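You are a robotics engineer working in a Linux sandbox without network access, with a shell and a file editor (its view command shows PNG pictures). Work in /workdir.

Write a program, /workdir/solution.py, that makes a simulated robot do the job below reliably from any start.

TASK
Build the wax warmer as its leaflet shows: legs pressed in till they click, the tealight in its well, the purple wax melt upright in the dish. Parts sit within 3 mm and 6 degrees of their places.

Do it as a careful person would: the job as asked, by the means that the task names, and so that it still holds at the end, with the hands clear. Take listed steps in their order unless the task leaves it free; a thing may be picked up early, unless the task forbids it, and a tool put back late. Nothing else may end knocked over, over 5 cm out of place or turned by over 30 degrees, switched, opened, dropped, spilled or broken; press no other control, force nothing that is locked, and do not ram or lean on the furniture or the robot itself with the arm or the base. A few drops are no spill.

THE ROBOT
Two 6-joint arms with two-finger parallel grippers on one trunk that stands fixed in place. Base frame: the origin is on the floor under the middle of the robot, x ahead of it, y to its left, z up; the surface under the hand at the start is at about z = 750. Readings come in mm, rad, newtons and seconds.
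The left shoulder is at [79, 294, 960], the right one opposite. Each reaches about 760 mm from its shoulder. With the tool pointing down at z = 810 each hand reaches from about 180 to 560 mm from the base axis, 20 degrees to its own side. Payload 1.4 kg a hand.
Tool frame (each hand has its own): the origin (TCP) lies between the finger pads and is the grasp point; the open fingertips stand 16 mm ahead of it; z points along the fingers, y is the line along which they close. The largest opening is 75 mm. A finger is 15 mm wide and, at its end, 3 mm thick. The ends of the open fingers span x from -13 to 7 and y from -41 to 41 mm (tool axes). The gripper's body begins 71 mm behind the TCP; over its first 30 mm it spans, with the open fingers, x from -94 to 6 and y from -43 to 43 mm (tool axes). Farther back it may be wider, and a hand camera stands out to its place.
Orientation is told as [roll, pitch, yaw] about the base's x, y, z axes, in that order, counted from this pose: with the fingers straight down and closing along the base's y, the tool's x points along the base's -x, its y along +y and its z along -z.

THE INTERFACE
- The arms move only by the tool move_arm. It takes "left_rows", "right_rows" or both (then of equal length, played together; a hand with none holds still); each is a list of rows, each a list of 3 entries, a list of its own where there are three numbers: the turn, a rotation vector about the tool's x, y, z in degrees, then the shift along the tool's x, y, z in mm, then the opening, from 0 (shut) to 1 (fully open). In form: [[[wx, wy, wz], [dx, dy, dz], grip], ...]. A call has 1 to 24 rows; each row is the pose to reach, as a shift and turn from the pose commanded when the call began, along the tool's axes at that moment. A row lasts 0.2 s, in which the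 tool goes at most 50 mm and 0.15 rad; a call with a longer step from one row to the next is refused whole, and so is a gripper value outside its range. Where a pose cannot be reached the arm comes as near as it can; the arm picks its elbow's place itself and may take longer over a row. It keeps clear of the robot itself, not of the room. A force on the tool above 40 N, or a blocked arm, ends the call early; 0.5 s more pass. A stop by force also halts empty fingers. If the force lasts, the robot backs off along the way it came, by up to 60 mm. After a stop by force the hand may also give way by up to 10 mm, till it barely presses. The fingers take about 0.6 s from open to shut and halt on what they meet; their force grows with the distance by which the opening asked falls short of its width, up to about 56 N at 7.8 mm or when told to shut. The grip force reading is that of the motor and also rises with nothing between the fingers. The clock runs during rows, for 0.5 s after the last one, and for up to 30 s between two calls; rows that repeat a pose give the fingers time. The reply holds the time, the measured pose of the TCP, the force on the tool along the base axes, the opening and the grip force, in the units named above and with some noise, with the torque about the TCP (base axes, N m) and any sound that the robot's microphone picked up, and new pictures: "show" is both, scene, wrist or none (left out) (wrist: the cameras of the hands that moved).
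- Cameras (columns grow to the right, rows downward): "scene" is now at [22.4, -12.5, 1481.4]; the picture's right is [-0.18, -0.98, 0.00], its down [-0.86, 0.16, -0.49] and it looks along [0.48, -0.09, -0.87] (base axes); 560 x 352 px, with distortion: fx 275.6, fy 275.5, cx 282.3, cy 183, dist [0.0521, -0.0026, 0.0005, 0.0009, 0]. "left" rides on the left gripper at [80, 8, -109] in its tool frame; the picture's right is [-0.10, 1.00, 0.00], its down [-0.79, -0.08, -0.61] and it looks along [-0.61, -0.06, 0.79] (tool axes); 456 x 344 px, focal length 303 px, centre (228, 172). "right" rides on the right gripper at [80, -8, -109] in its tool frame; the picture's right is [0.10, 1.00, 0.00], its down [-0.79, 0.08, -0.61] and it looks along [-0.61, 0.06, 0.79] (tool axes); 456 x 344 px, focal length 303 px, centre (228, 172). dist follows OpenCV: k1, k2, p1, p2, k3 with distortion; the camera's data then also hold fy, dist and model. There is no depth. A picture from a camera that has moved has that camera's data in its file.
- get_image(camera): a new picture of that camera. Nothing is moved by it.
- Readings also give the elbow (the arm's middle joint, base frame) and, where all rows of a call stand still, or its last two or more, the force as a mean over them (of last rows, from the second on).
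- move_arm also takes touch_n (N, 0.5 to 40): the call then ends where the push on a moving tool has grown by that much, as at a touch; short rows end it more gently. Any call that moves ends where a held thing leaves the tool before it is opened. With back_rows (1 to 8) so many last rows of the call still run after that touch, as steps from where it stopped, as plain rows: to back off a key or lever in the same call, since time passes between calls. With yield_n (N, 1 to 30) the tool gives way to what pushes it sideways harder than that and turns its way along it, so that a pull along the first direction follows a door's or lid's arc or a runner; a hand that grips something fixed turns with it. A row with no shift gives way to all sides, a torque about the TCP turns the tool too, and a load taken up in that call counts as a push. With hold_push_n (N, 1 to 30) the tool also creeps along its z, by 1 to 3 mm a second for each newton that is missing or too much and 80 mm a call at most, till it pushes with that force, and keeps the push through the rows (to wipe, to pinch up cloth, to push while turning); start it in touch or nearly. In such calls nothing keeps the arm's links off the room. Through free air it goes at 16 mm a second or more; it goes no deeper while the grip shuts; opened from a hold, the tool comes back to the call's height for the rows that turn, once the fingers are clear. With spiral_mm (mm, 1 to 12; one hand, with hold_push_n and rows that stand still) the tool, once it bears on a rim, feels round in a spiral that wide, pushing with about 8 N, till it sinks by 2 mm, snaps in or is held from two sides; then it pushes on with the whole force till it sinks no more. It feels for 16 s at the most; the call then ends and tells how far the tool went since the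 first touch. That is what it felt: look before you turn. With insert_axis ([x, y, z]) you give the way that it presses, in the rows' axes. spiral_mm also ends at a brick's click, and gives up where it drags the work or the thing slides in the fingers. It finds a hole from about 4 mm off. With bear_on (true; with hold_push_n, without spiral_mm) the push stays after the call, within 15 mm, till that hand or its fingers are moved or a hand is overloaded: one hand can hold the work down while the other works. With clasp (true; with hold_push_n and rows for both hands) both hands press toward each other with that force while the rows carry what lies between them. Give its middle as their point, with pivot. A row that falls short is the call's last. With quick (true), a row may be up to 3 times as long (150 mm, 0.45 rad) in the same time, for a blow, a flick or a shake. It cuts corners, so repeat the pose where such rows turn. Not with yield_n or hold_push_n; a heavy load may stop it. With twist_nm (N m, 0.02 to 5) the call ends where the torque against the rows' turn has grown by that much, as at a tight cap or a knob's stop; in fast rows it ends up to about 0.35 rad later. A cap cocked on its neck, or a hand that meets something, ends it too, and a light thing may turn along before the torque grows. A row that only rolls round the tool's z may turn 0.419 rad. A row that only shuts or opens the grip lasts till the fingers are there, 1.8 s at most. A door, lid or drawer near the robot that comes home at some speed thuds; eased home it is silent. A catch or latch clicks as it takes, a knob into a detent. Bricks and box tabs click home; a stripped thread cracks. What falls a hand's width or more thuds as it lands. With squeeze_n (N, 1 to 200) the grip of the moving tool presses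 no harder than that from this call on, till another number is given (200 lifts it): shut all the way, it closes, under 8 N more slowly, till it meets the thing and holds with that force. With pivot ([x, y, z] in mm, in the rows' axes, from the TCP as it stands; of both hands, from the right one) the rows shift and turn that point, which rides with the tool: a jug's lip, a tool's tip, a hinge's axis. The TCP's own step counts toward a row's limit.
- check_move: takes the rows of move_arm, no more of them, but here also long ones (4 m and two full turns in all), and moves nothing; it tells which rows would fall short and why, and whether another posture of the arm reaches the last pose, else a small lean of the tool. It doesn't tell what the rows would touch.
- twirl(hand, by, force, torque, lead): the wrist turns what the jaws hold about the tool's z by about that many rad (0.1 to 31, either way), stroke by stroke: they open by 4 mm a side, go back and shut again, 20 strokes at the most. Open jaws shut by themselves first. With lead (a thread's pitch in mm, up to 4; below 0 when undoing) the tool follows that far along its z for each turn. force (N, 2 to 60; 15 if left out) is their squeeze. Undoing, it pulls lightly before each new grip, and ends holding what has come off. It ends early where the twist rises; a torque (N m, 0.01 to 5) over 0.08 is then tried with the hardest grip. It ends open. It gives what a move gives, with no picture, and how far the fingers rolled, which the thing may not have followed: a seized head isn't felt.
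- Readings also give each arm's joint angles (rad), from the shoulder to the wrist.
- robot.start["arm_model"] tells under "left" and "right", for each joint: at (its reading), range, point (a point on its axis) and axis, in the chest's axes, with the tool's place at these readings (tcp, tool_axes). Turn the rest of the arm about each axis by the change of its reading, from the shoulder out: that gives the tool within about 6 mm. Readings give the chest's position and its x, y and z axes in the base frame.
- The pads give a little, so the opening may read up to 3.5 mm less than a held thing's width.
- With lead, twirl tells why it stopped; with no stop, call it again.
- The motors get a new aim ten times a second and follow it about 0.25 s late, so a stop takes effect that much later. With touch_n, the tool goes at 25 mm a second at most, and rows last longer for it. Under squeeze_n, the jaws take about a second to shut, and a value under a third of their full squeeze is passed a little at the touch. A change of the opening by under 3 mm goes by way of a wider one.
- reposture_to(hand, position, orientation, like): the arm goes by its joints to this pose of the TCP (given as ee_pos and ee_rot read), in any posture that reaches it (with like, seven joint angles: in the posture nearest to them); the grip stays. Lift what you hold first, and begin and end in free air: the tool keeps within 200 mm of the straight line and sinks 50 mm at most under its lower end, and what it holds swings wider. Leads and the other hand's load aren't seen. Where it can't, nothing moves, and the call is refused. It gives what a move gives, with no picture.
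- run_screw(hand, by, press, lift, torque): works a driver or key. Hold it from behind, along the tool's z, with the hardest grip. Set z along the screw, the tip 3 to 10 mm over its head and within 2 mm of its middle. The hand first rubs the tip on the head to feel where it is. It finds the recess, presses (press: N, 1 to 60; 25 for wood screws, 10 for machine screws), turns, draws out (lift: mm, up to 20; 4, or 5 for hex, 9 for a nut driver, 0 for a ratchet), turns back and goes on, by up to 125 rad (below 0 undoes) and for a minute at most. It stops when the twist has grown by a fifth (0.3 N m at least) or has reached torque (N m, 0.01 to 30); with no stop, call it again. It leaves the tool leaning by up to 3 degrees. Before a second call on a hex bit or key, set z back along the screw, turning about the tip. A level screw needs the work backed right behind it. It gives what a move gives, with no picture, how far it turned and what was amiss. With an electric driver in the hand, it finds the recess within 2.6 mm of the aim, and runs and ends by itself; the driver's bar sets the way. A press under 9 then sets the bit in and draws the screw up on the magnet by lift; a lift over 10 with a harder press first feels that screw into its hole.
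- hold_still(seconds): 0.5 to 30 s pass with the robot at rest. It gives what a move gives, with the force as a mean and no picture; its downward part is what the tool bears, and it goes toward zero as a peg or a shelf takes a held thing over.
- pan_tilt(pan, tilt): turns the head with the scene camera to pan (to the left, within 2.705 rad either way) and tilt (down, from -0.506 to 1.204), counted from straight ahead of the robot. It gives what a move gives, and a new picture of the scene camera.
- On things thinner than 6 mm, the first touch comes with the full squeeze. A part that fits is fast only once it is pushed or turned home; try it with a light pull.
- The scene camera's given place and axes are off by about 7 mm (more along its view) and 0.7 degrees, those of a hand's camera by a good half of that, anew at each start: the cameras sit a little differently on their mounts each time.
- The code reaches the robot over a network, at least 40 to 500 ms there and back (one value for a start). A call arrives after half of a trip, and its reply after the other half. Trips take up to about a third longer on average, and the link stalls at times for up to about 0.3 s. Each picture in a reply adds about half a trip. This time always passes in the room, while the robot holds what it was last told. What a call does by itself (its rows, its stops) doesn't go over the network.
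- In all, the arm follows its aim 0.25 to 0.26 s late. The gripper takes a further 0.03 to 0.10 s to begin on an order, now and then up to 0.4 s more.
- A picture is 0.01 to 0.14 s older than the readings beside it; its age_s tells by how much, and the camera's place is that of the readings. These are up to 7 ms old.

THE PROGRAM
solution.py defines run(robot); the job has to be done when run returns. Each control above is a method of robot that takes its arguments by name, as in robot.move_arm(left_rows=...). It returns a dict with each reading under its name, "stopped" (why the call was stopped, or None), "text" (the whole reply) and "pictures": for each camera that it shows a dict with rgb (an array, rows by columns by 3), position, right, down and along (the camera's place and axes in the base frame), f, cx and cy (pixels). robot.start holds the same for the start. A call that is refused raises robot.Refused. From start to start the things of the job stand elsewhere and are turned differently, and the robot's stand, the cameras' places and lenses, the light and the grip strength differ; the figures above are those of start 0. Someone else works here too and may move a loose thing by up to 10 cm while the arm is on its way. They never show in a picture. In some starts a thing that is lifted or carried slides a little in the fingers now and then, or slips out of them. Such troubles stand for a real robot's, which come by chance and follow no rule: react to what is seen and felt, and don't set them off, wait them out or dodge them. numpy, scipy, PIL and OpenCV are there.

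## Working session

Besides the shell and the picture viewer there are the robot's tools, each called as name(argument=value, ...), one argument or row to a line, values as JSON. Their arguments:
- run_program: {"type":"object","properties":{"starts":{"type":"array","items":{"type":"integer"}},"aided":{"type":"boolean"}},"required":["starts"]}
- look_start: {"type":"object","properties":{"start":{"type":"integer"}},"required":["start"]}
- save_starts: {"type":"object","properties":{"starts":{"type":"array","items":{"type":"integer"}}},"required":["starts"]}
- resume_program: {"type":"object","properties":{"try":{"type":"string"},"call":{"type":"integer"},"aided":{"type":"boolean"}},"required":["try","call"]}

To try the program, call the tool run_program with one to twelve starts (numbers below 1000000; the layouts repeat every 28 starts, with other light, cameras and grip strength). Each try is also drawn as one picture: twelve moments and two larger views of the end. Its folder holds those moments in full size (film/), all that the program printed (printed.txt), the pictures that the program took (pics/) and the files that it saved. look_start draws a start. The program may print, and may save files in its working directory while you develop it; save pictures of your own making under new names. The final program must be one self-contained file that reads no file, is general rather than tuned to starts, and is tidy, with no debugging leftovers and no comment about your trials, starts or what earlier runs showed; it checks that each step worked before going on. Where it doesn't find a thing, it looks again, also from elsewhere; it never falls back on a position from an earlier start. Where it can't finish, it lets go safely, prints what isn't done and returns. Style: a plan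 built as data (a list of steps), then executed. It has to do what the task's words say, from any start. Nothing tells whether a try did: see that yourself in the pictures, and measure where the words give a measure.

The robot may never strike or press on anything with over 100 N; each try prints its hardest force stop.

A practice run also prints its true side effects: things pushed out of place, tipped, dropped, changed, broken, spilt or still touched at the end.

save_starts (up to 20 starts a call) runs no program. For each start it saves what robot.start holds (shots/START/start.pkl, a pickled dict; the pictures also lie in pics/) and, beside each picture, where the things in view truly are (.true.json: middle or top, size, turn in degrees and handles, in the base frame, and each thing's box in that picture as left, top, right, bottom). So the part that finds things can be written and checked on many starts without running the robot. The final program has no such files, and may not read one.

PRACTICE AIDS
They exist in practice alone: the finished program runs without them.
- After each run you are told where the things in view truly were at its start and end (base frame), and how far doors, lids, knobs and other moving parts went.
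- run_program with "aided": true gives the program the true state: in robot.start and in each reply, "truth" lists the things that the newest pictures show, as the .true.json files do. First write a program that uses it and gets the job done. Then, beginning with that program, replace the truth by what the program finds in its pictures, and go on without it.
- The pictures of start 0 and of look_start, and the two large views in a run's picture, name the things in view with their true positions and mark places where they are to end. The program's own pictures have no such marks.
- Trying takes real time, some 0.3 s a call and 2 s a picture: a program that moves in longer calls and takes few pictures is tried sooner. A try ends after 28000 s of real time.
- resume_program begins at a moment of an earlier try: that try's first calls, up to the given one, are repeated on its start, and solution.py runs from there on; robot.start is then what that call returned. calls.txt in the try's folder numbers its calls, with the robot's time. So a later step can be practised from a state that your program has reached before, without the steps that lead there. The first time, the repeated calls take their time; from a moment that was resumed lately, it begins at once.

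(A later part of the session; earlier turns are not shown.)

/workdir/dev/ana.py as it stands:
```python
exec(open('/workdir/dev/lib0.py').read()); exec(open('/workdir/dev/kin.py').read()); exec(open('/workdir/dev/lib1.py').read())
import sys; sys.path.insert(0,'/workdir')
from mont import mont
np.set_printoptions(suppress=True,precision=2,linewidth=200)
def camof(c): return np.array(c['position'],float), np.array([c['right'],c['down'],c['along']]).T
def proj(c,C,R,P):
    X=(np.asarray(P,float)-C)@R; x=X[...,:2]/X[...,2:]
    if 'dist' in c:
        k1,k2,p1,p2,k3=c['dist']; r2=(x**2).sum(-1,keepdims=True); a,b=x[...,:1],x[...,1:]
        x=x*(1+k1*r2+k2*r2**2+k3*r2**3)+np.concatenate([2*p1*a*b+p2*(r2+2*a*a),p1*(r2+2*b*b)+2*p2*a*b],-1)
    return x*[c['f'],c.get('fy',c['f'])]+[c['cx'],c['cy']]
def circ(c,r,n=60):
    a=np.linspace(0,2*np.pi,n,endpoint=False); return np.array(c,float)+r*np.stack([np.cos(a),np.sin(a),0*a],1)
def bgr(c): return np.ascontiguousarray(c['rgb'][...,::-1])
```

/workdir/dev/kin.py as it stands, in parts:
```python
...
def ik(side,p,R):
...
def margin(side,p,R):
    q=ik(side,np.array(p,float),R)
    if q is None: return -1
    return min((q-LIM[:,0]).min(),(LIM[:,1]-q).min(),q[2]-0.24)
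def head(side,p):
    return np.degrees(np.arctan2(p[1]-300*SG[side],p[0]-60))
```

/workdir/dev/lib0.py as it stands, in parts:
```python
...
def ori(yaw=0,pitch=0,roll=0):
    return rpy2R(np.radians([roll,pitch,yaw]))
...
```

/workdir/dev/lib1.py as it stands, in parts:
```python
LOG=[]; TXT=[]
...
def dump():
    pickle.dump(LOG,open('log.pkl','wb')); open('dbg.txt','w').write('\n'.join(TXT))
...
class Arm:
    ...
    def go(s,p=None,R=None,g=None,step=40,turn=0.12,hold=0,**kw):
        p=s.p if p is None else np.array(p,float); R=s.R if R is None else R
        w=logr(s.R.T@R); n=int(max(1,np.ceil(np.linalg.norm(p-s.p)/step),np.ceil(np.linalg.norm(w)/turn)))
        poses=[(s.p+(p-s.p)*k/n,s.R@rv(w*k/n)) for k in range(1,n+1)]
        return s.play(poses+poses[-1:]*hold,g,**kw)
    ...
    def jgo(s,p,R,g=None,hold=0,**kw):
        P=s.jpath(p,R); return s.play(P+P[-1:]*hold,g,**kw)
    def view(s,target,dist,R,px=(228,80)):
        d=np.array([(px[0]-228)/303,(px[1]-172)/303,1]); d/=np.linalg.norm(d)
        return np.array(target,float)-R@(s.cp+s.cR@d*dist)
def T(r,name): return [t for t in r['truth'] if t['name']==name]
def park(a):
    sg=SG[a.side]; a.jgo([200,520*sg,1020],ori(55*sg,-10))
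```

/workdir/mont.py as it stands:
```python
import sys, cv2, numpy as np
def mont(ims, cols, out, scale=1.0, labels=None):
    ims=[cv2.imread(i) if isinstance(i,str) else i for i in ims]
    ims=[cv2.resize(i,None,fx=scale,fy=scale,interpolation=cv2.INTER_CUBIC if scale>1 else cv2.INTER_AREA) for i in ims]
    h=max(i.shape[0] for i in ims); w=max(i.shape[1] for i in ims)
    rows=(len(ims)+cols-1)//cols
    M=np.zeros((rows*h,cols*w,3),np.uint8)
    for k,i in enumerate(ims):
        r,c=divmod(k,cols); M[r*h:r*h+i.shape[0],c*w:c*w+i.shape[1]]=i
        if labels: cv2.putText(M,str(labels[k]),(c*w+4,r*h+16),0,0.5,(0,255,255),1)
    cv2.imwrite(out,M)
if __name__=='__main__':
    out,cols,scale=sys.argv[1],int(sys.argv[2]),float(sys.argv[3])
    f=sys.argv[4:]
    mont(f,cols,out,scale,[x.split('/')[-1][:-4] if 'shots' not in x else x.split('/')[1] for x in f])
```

View /workdir/v/a.png

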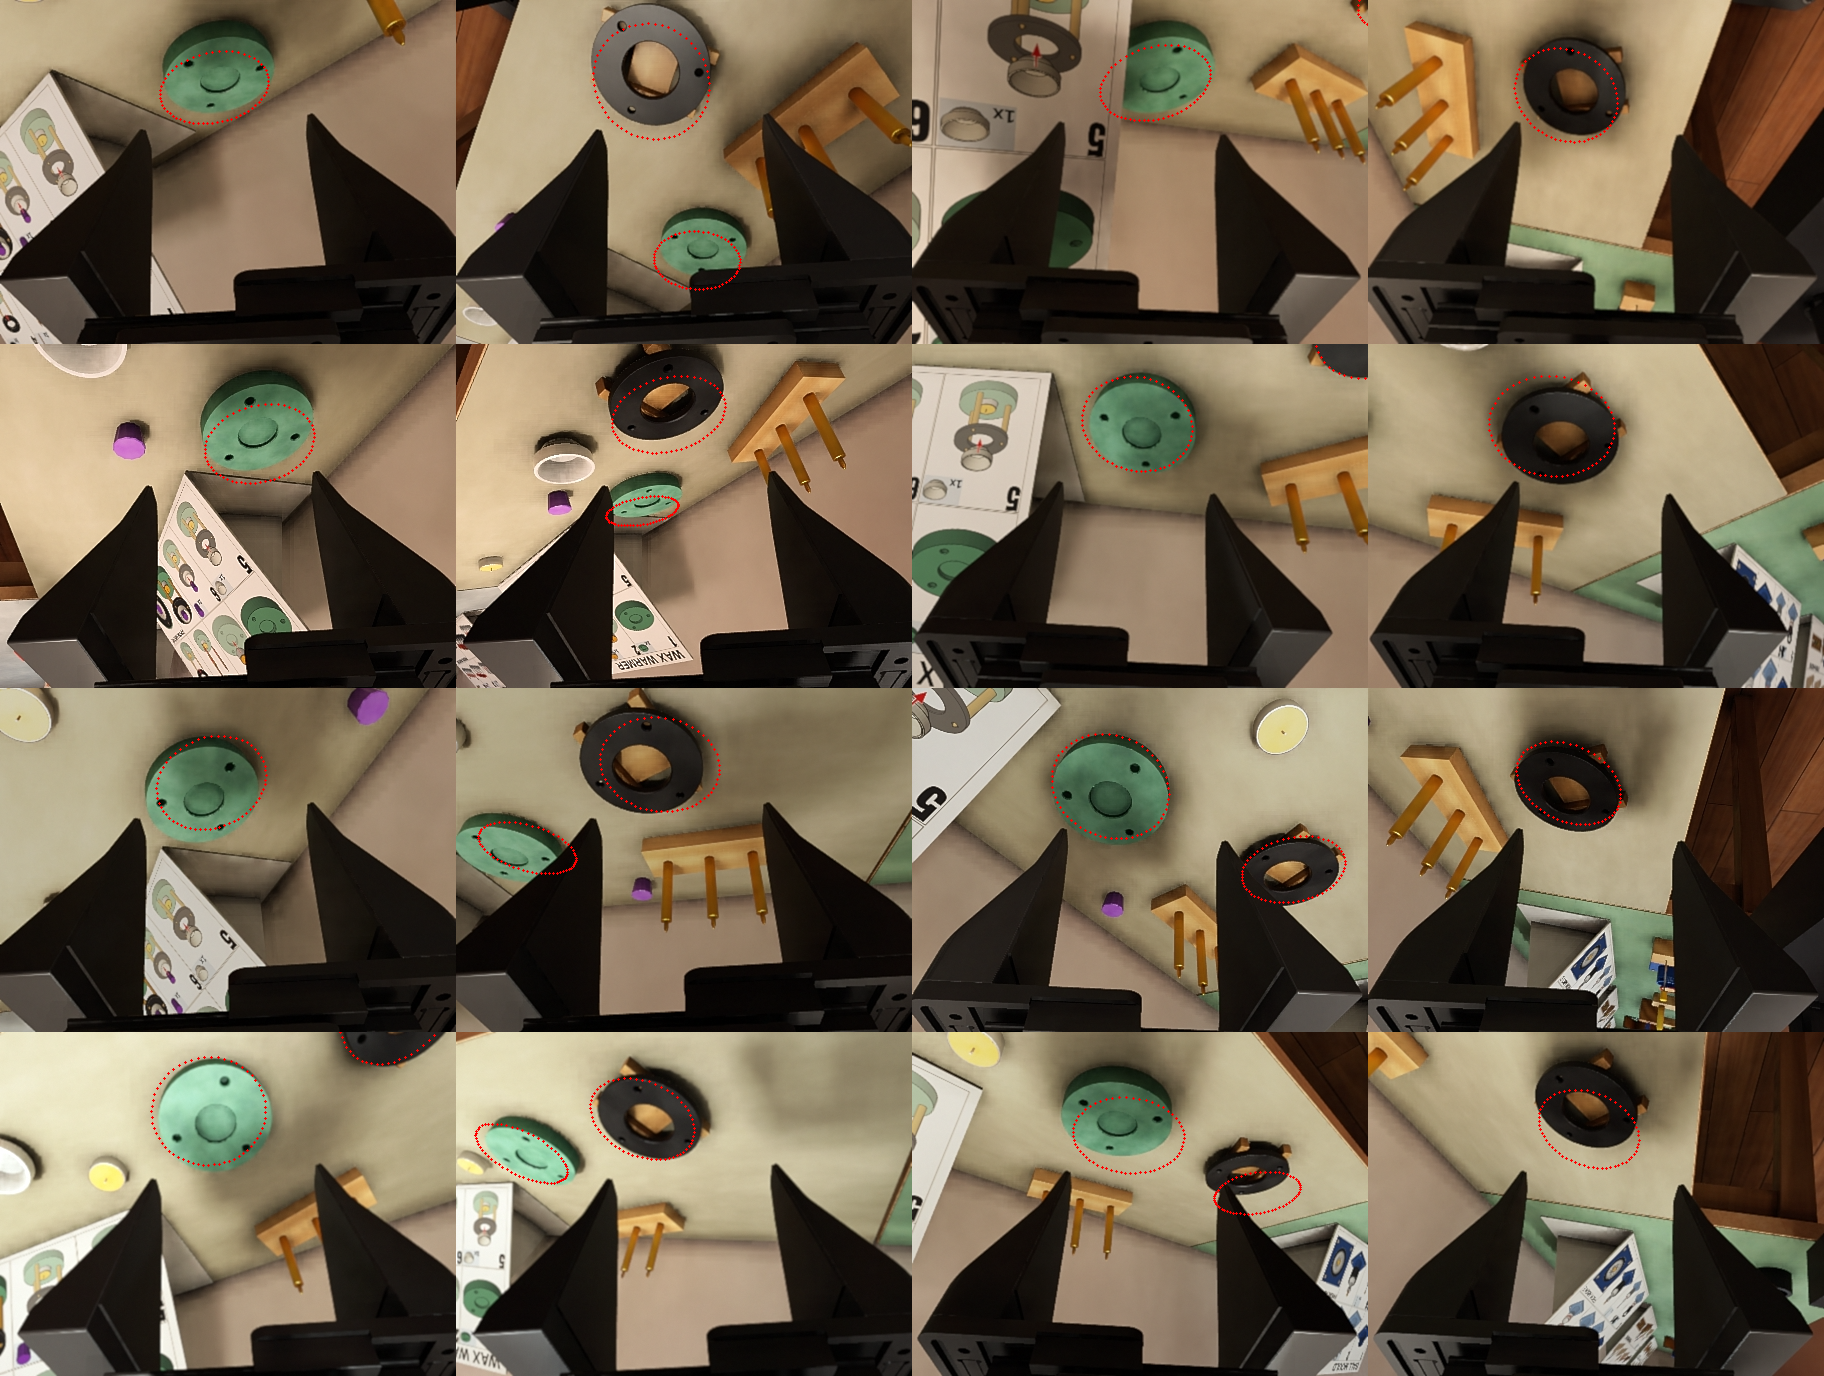

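```bash
cd /workdir; cat > dev/e4.py <<'E'
def run(robot):
    L=Arm(robot,'left'); R=Arm(robot,'right'); st=robot.start
    park(L); park(R)
    r=robot.get_image(camera='scene'); LOG.append(dict(side='scene',r=r))
    for a,names in ((L,['warmer leg','dish ring','warmer base']),(R,['beeswax tealight','wax melt','warmer dish'])):
        for nm in names:
            t=T(r,nm)[len(T(r,nm))//2]; tg=np.array(t['centre']); zmin=t['foot_top_z'][1]+28
            if nm=='warmer leg': tg=tg+[0,0,10]
            first=True
            for pitch,dy in [(5,0),(-15,25),(-30,-25),(-45,0),(-20,-40),(-10,45)]:
                o=ori(head(a.side,tg)+dy,pitch)
                for dist in range(140,300,5):
                    p=a.view(tg,dist,o,(228,85 if nm!='warmer leg' else 60))
                    if p[2]>zmin: break
                if margin(a.side,p,o)<0.04 or ik(a.side,p,o)[1]<-0.45 or p[2]<=zmin: continue
                if first: a.jgo([p[0]-20,p[1],max(p[2],900)],ori(head(a.side,tg),-20)); first=False
                a.go(p,o,hold=2,show='wrist'); LOG[-1]['name']=nm
            a.jgo([a.p[0]-20,a.p[1],910],ori(head(a.side,tg),-20))
        park(a)
    dump()
E
cat dev/lib0.py dev/kin.py dev/lib1.py dev/e4.py > solution.py
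```

```text
(no output)
```

run_program(
  starts=[14],
  aided=true,
)

```text
start 14: the program crashed; ended at 6 s after 3 calls; force stops 0; side effects: none; picture: runs/007_start14/film.png
truly, at the start (base frame, mm): warmer base middle [437.0, 69.0, 761.0], turned 176.0 degrees; beeswax tealight middle [447.0, -64.0, 758.0], turned -88.0 degrees; dish ring middle [404.0, 251.0, 768.0], turned -40.0 degrees; warmer dish middle [389.0, -144.0, 763.0], turned -166.0 degrees; wax melt middle [396.0, -264.0, 762.0], turned -27.0 degrees; warmer leg middle [602.0, 182.0, 810.0], turned 104.0 degrees; warmer leg middle [615.0, 133.0, 810.0], turned 104.0 degrees; warmer leg middle [627.0, 85.0, 810.0], turned 104.0 degrees; ring rest middle [404.0, 251.0, 757.0], turned -60.0 degrees; leg block middle [615.0, 133.0, 761.0], turned -76.0 degrees; wax warmer leaflet middle [596.0, -255.0, 883.0], turned -91.0 degrees
truly, at the end (base frame, mm): warmer base middle [437.0, 69.0, 761.0], turned 176.0 degrees; beeswax tealight middle [447.0, -64.0, 758.0], turned -88.0 degrees; dish ring middle [404.0, 251.0, 768.0], turned -40.0 degrees; warmer dish middle [389.0, -144.0, 763.0], turned -166.0 degrees; wax melt middle [396.0, -264.0, 762.0], turned -27.0 degrees; warmer leg middle [602.0, 182.0, 810.0], turned 104.0 degrees; warmer leg middle [615.0, 133.0, 810.0], turned 104.0 degrees; warmer leg middle [627.0, 85.0, 810.0], turned 104.0 degrees; wick pin middle [279.0, 621.0, 807.0], turned 90.0 degrees; clamp ring middle [150.0, 635.0, 767.0], turned 90.0 degrees; pin block middle [280.0, 620.0, 767.0], turned -90.0 degrees; mould tube middle [312.0, -727.0, 809.0], turned 90.0 degrees; mould tube middle [368.0, -727.0, 809.0], turned 90.0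 degrees; mould tube middle [312.0, -783.0, 809.0], turned 90.0 degrees; thumb nut middle [220.0, -780.0, 758.0], turned 90.0 degrees; tube block middle [340.0, -755.0, 761.0], turned -90.0 degrees
Traceback (most recent call last):
  File "solution.py", line 125, in run
    if first: a.jgo([p[0]-20,p[1],max(p[2],900)],ori(head(a.side,tg),-20)); first=False
              ~~~~~^^^^^^^^^^^^^^^^^^^^^^^^^^^^^^^^^^^^^^^^^^^^^^^^^^^^^^^
  File "solution.py", line 103, in jgo
    P=s.jpath(p,R); return s.play(P+P[-1:]*hold,g,**kw)
  File "solution.py", line 100, in jpath
    P=[fk(s.side,q0+(q1-q0)*k/n) for k in range(n+1)]
                     ~~^~~
TypeError: unsupported operand type(s) for -: 'NoneType' and 'float'
```

```bash
cd /workdir; python3 - <<'E'
exec(open('dev/ana.py').read())
L=pickle.load(open('runs/007_start14/log.pkl','rb'))
P=[l for l in L if 'name' in l]
print([(l['name'][-4:]) for l in P])
ims=[bgr(l['r']['pictures'][l['side']])[:190,108:348] for l in P]
mont(ims[:16],4,'v/a.png',2,list(range(16))); mont(ims[16:],4,'v/b.png',2,list(range(16,40)))
E
```

```text
Traceback (most recent call last):
  File "<stdin>", line 2, in <module>
FileNotFoundError: [Errno 2] No such file or directory: 'runs/007_start14/log.pkl'
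```

View /workdir/v/a.png

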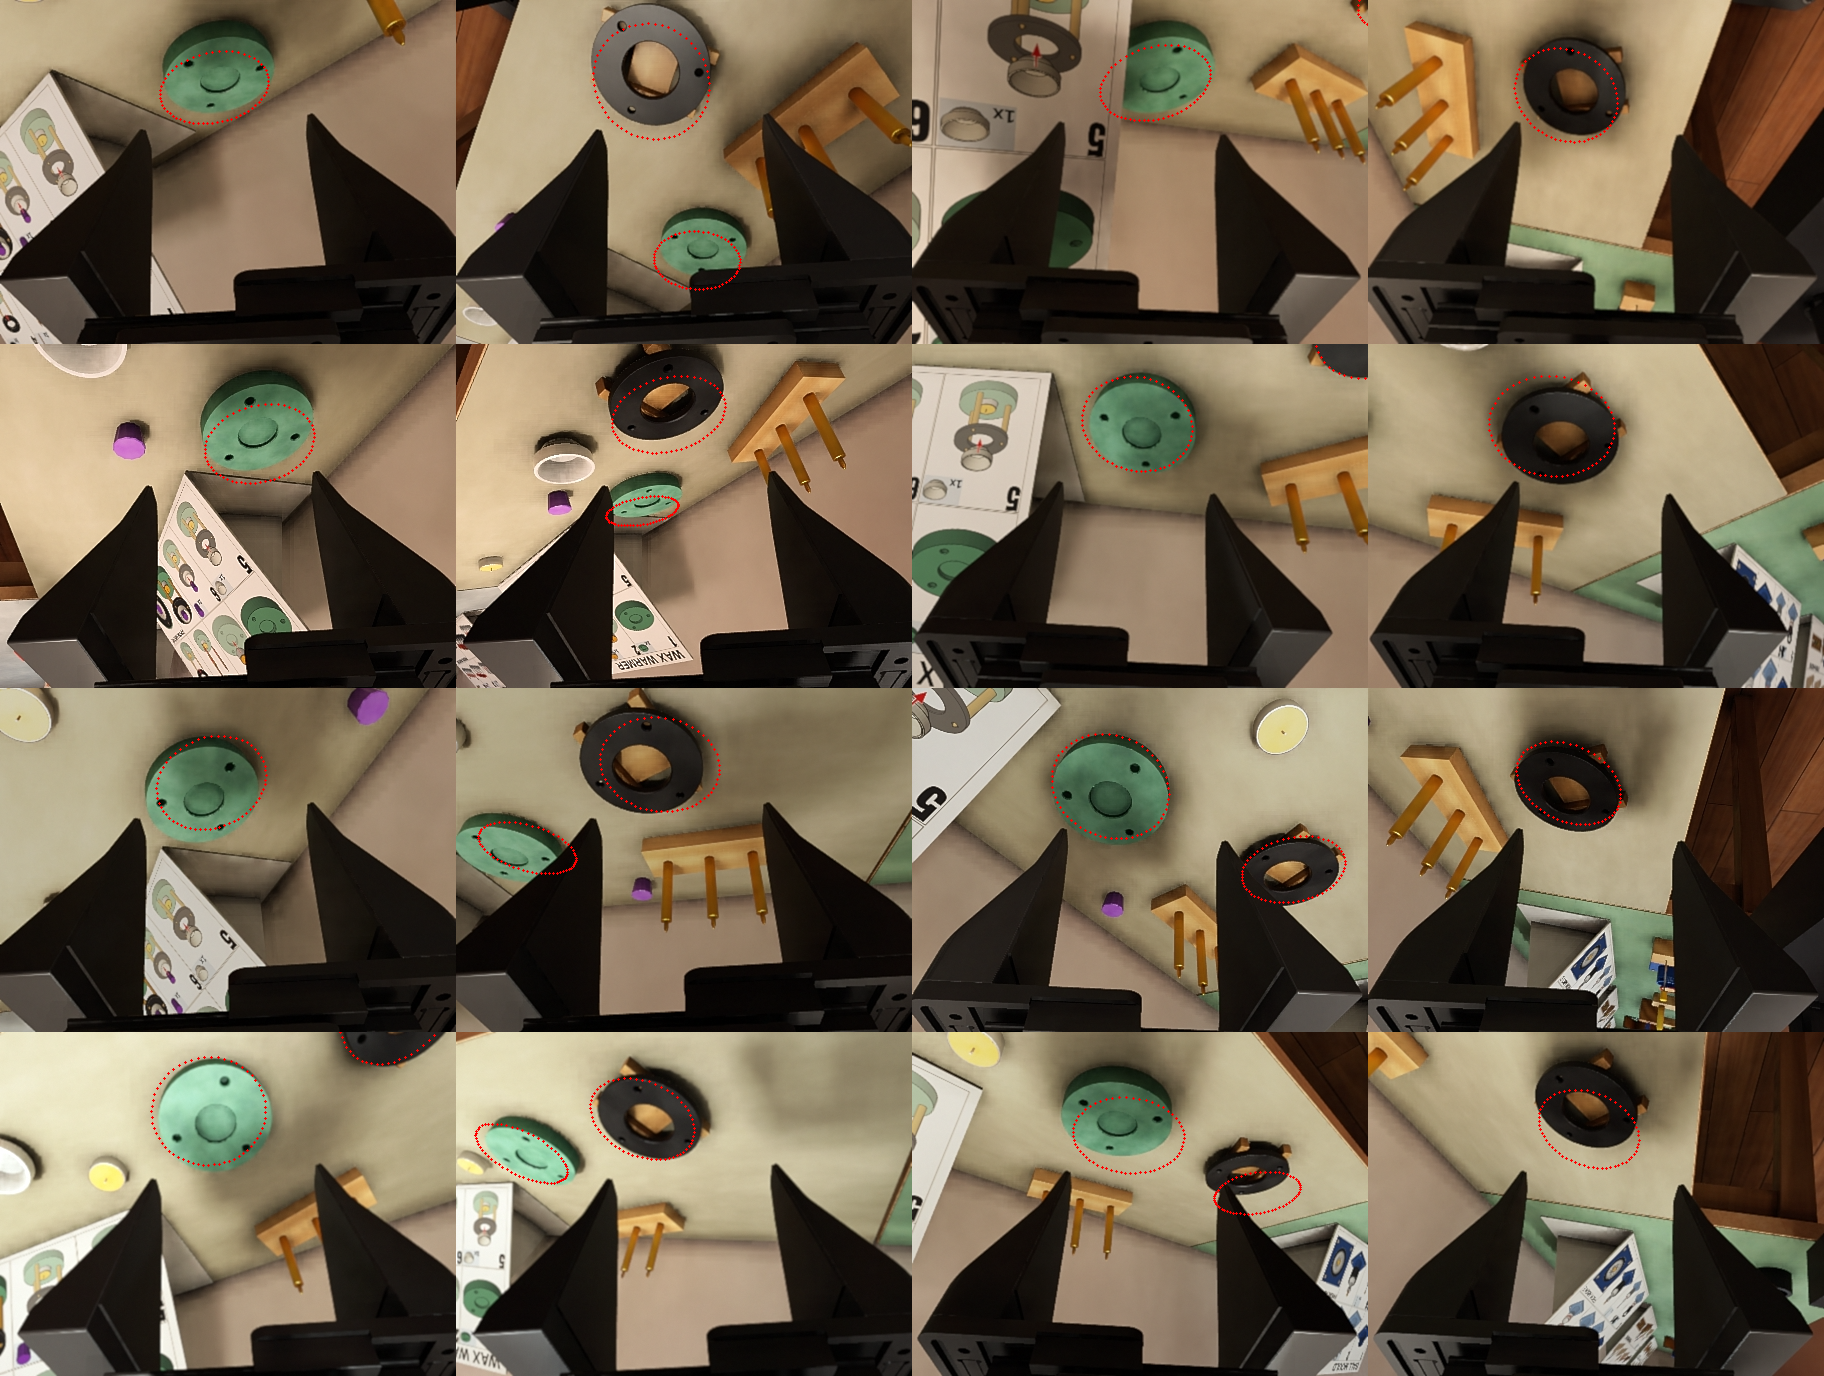

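View /workdir/v/b.png

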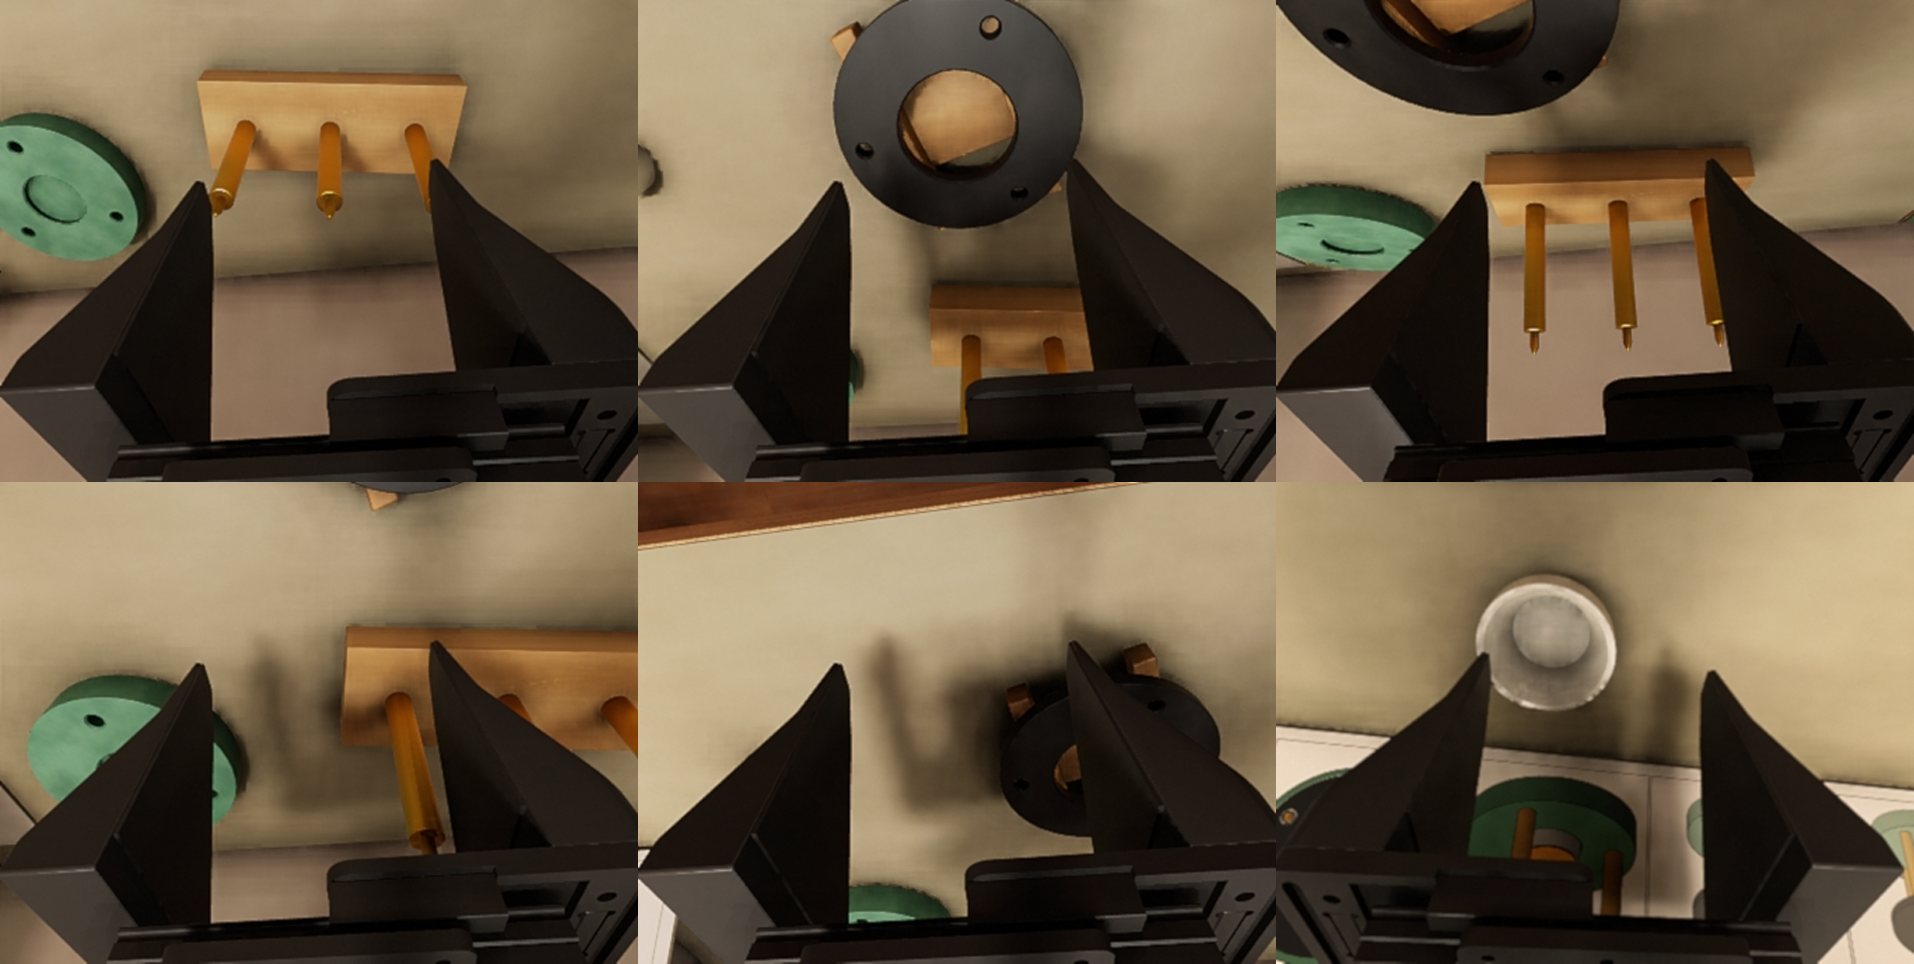

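```bash
cd /workdir; sed -i 's/a.jgo(\[p\[0\]-20,p\[1\],max(p\[2\],900)\],ori(head(a.side,tg),-20))/a.jgo([p[0]-40,p[1],max(p[2],900)],ori(head(a.side,tg),-35))/; s/a.jgo(\[a.p\[0\]-20,a.p\[1\],910\],ori(head(a.side,tg),-20))/a.jgo([a.p[0]-30,a.p[1],910],ori(head(a.side,tg),-35))/' dev/e4.py; cat dev/lib0.py dev/kin.py dev/lib1.py dev/e4.py > solution.py
```

```text
(no output)
```

run_program(
  starts=[14],
  aided=true,
)

```text
start 14: the program ran to its end; ended at 114 s after 47 calls; force stops 0; side effects: none; picture: runs/008_start14/film.png
truly, at the start (base frame, mm): warmer base middle [437.0, 69.0, 761.0], turned 176.0 degrees; beeswax tealight middle [447.0, -64.0, 758.0], turned -88.0 degrees; dish ring middle [404.0, 251.0, 768.0], turned -40.0 degrees; warmer dish middle [389.0, -144.0, 763.0], turned -166.0 degrees; wax melt middle [396.0, -264.0, 762.0], turned -27.0 degrees; warmer leg middle [602.0, 182.0, 810.0], turned 104.0 degrees; warmer leg middle [615.0, 133.0, 810.0], turned 104.0 degrees; warmer leg middle [627.0, 85.0, 810.0], turned 104.0 degrees; ring rest middle [404.0, 251.0, 757.0], turned -60.0 degrees; leg block middle [615.0, 133.0, 761.0], turned -76.0 degrees; wax warmer leaflet middle [596.0, -255.0, 883.0], turned -91.0 degrees
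truly, at the end (base frame, mm): warmer base middle [437.0, 69.0, 761.0], turned 176.0 degrees; beeswax tealight middle [447.0, -64.0, 758.0], turned -88.0 degrees; dish ring middle [404.0, 251.0, 768.0], turned -40.0 degrees; warmer dish middle [389.0, -144.0, 763.0], turned -166.0 degrees; wax melt middle [396.0, -264.0, 762.0], turned -27.0 degrees; warmer leg middle [602.0, 182.0, 810.0], turned 104.0 degrees; warmer leg middle [615.0, 133.0, 810.0], turned 104.0 degrees; warmer leg middle [627.0, 85.0, 810.0], turned 104.0 degrees; wick pin middle [279.0, 621.0, 807.0], turned 90.0 degrees; clamp ring middle [150.0, 635.0, 767.0], turned 90.0 degrees; pin block middle [280.0, 620.0, 767.0], turned -90.0 degrees; mould tube middle [312.0, -727.0, 809.0], turned 90.0 degrees; mould tube middle [368.0, -727.0, 809.0], turned 90.0 degrees; mould tube middle [312.0, -783.0, 809.0], turned 90.0 degrees; thumb nut middle [220.0, -780.0, 758.0], turned 90.0 degrees; tube block middle [340.0, -755.0, 761.0], turned -90.0 degrees
```

```bash
cd /workdir; python3 - <<'E'
exec(open('dev/ana.py').read())
L=pickle.load(open('runs/008_start14/log.pkl','rb'))
P=[l for l in L if 'name' in l]
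print([(l['name'][-4:]) for l in P])
ims=[bgr(l['r']['pictures'][l['side']])[:190,108:348] for l in P]
mont(ims[:16],4,'v/a.png',2,list(range(16))); mont(ims[16:],4,'v/b.png',2,list(range(16,40)))
E
```

```text
[' leg', ' leg', 'ring', 'ring', 'ring', 'ring', 'ring', 'ring', 'base', 'base', 'base', 'base', 'base', 'ight', 'ight', 'ight', 'ight', 'ight', 'melt', 'melt', 'melt', 'melt', 'melt', 'melt', 'dish', 'dish', 'dish', 'dish', 'dish', 'dish']
```

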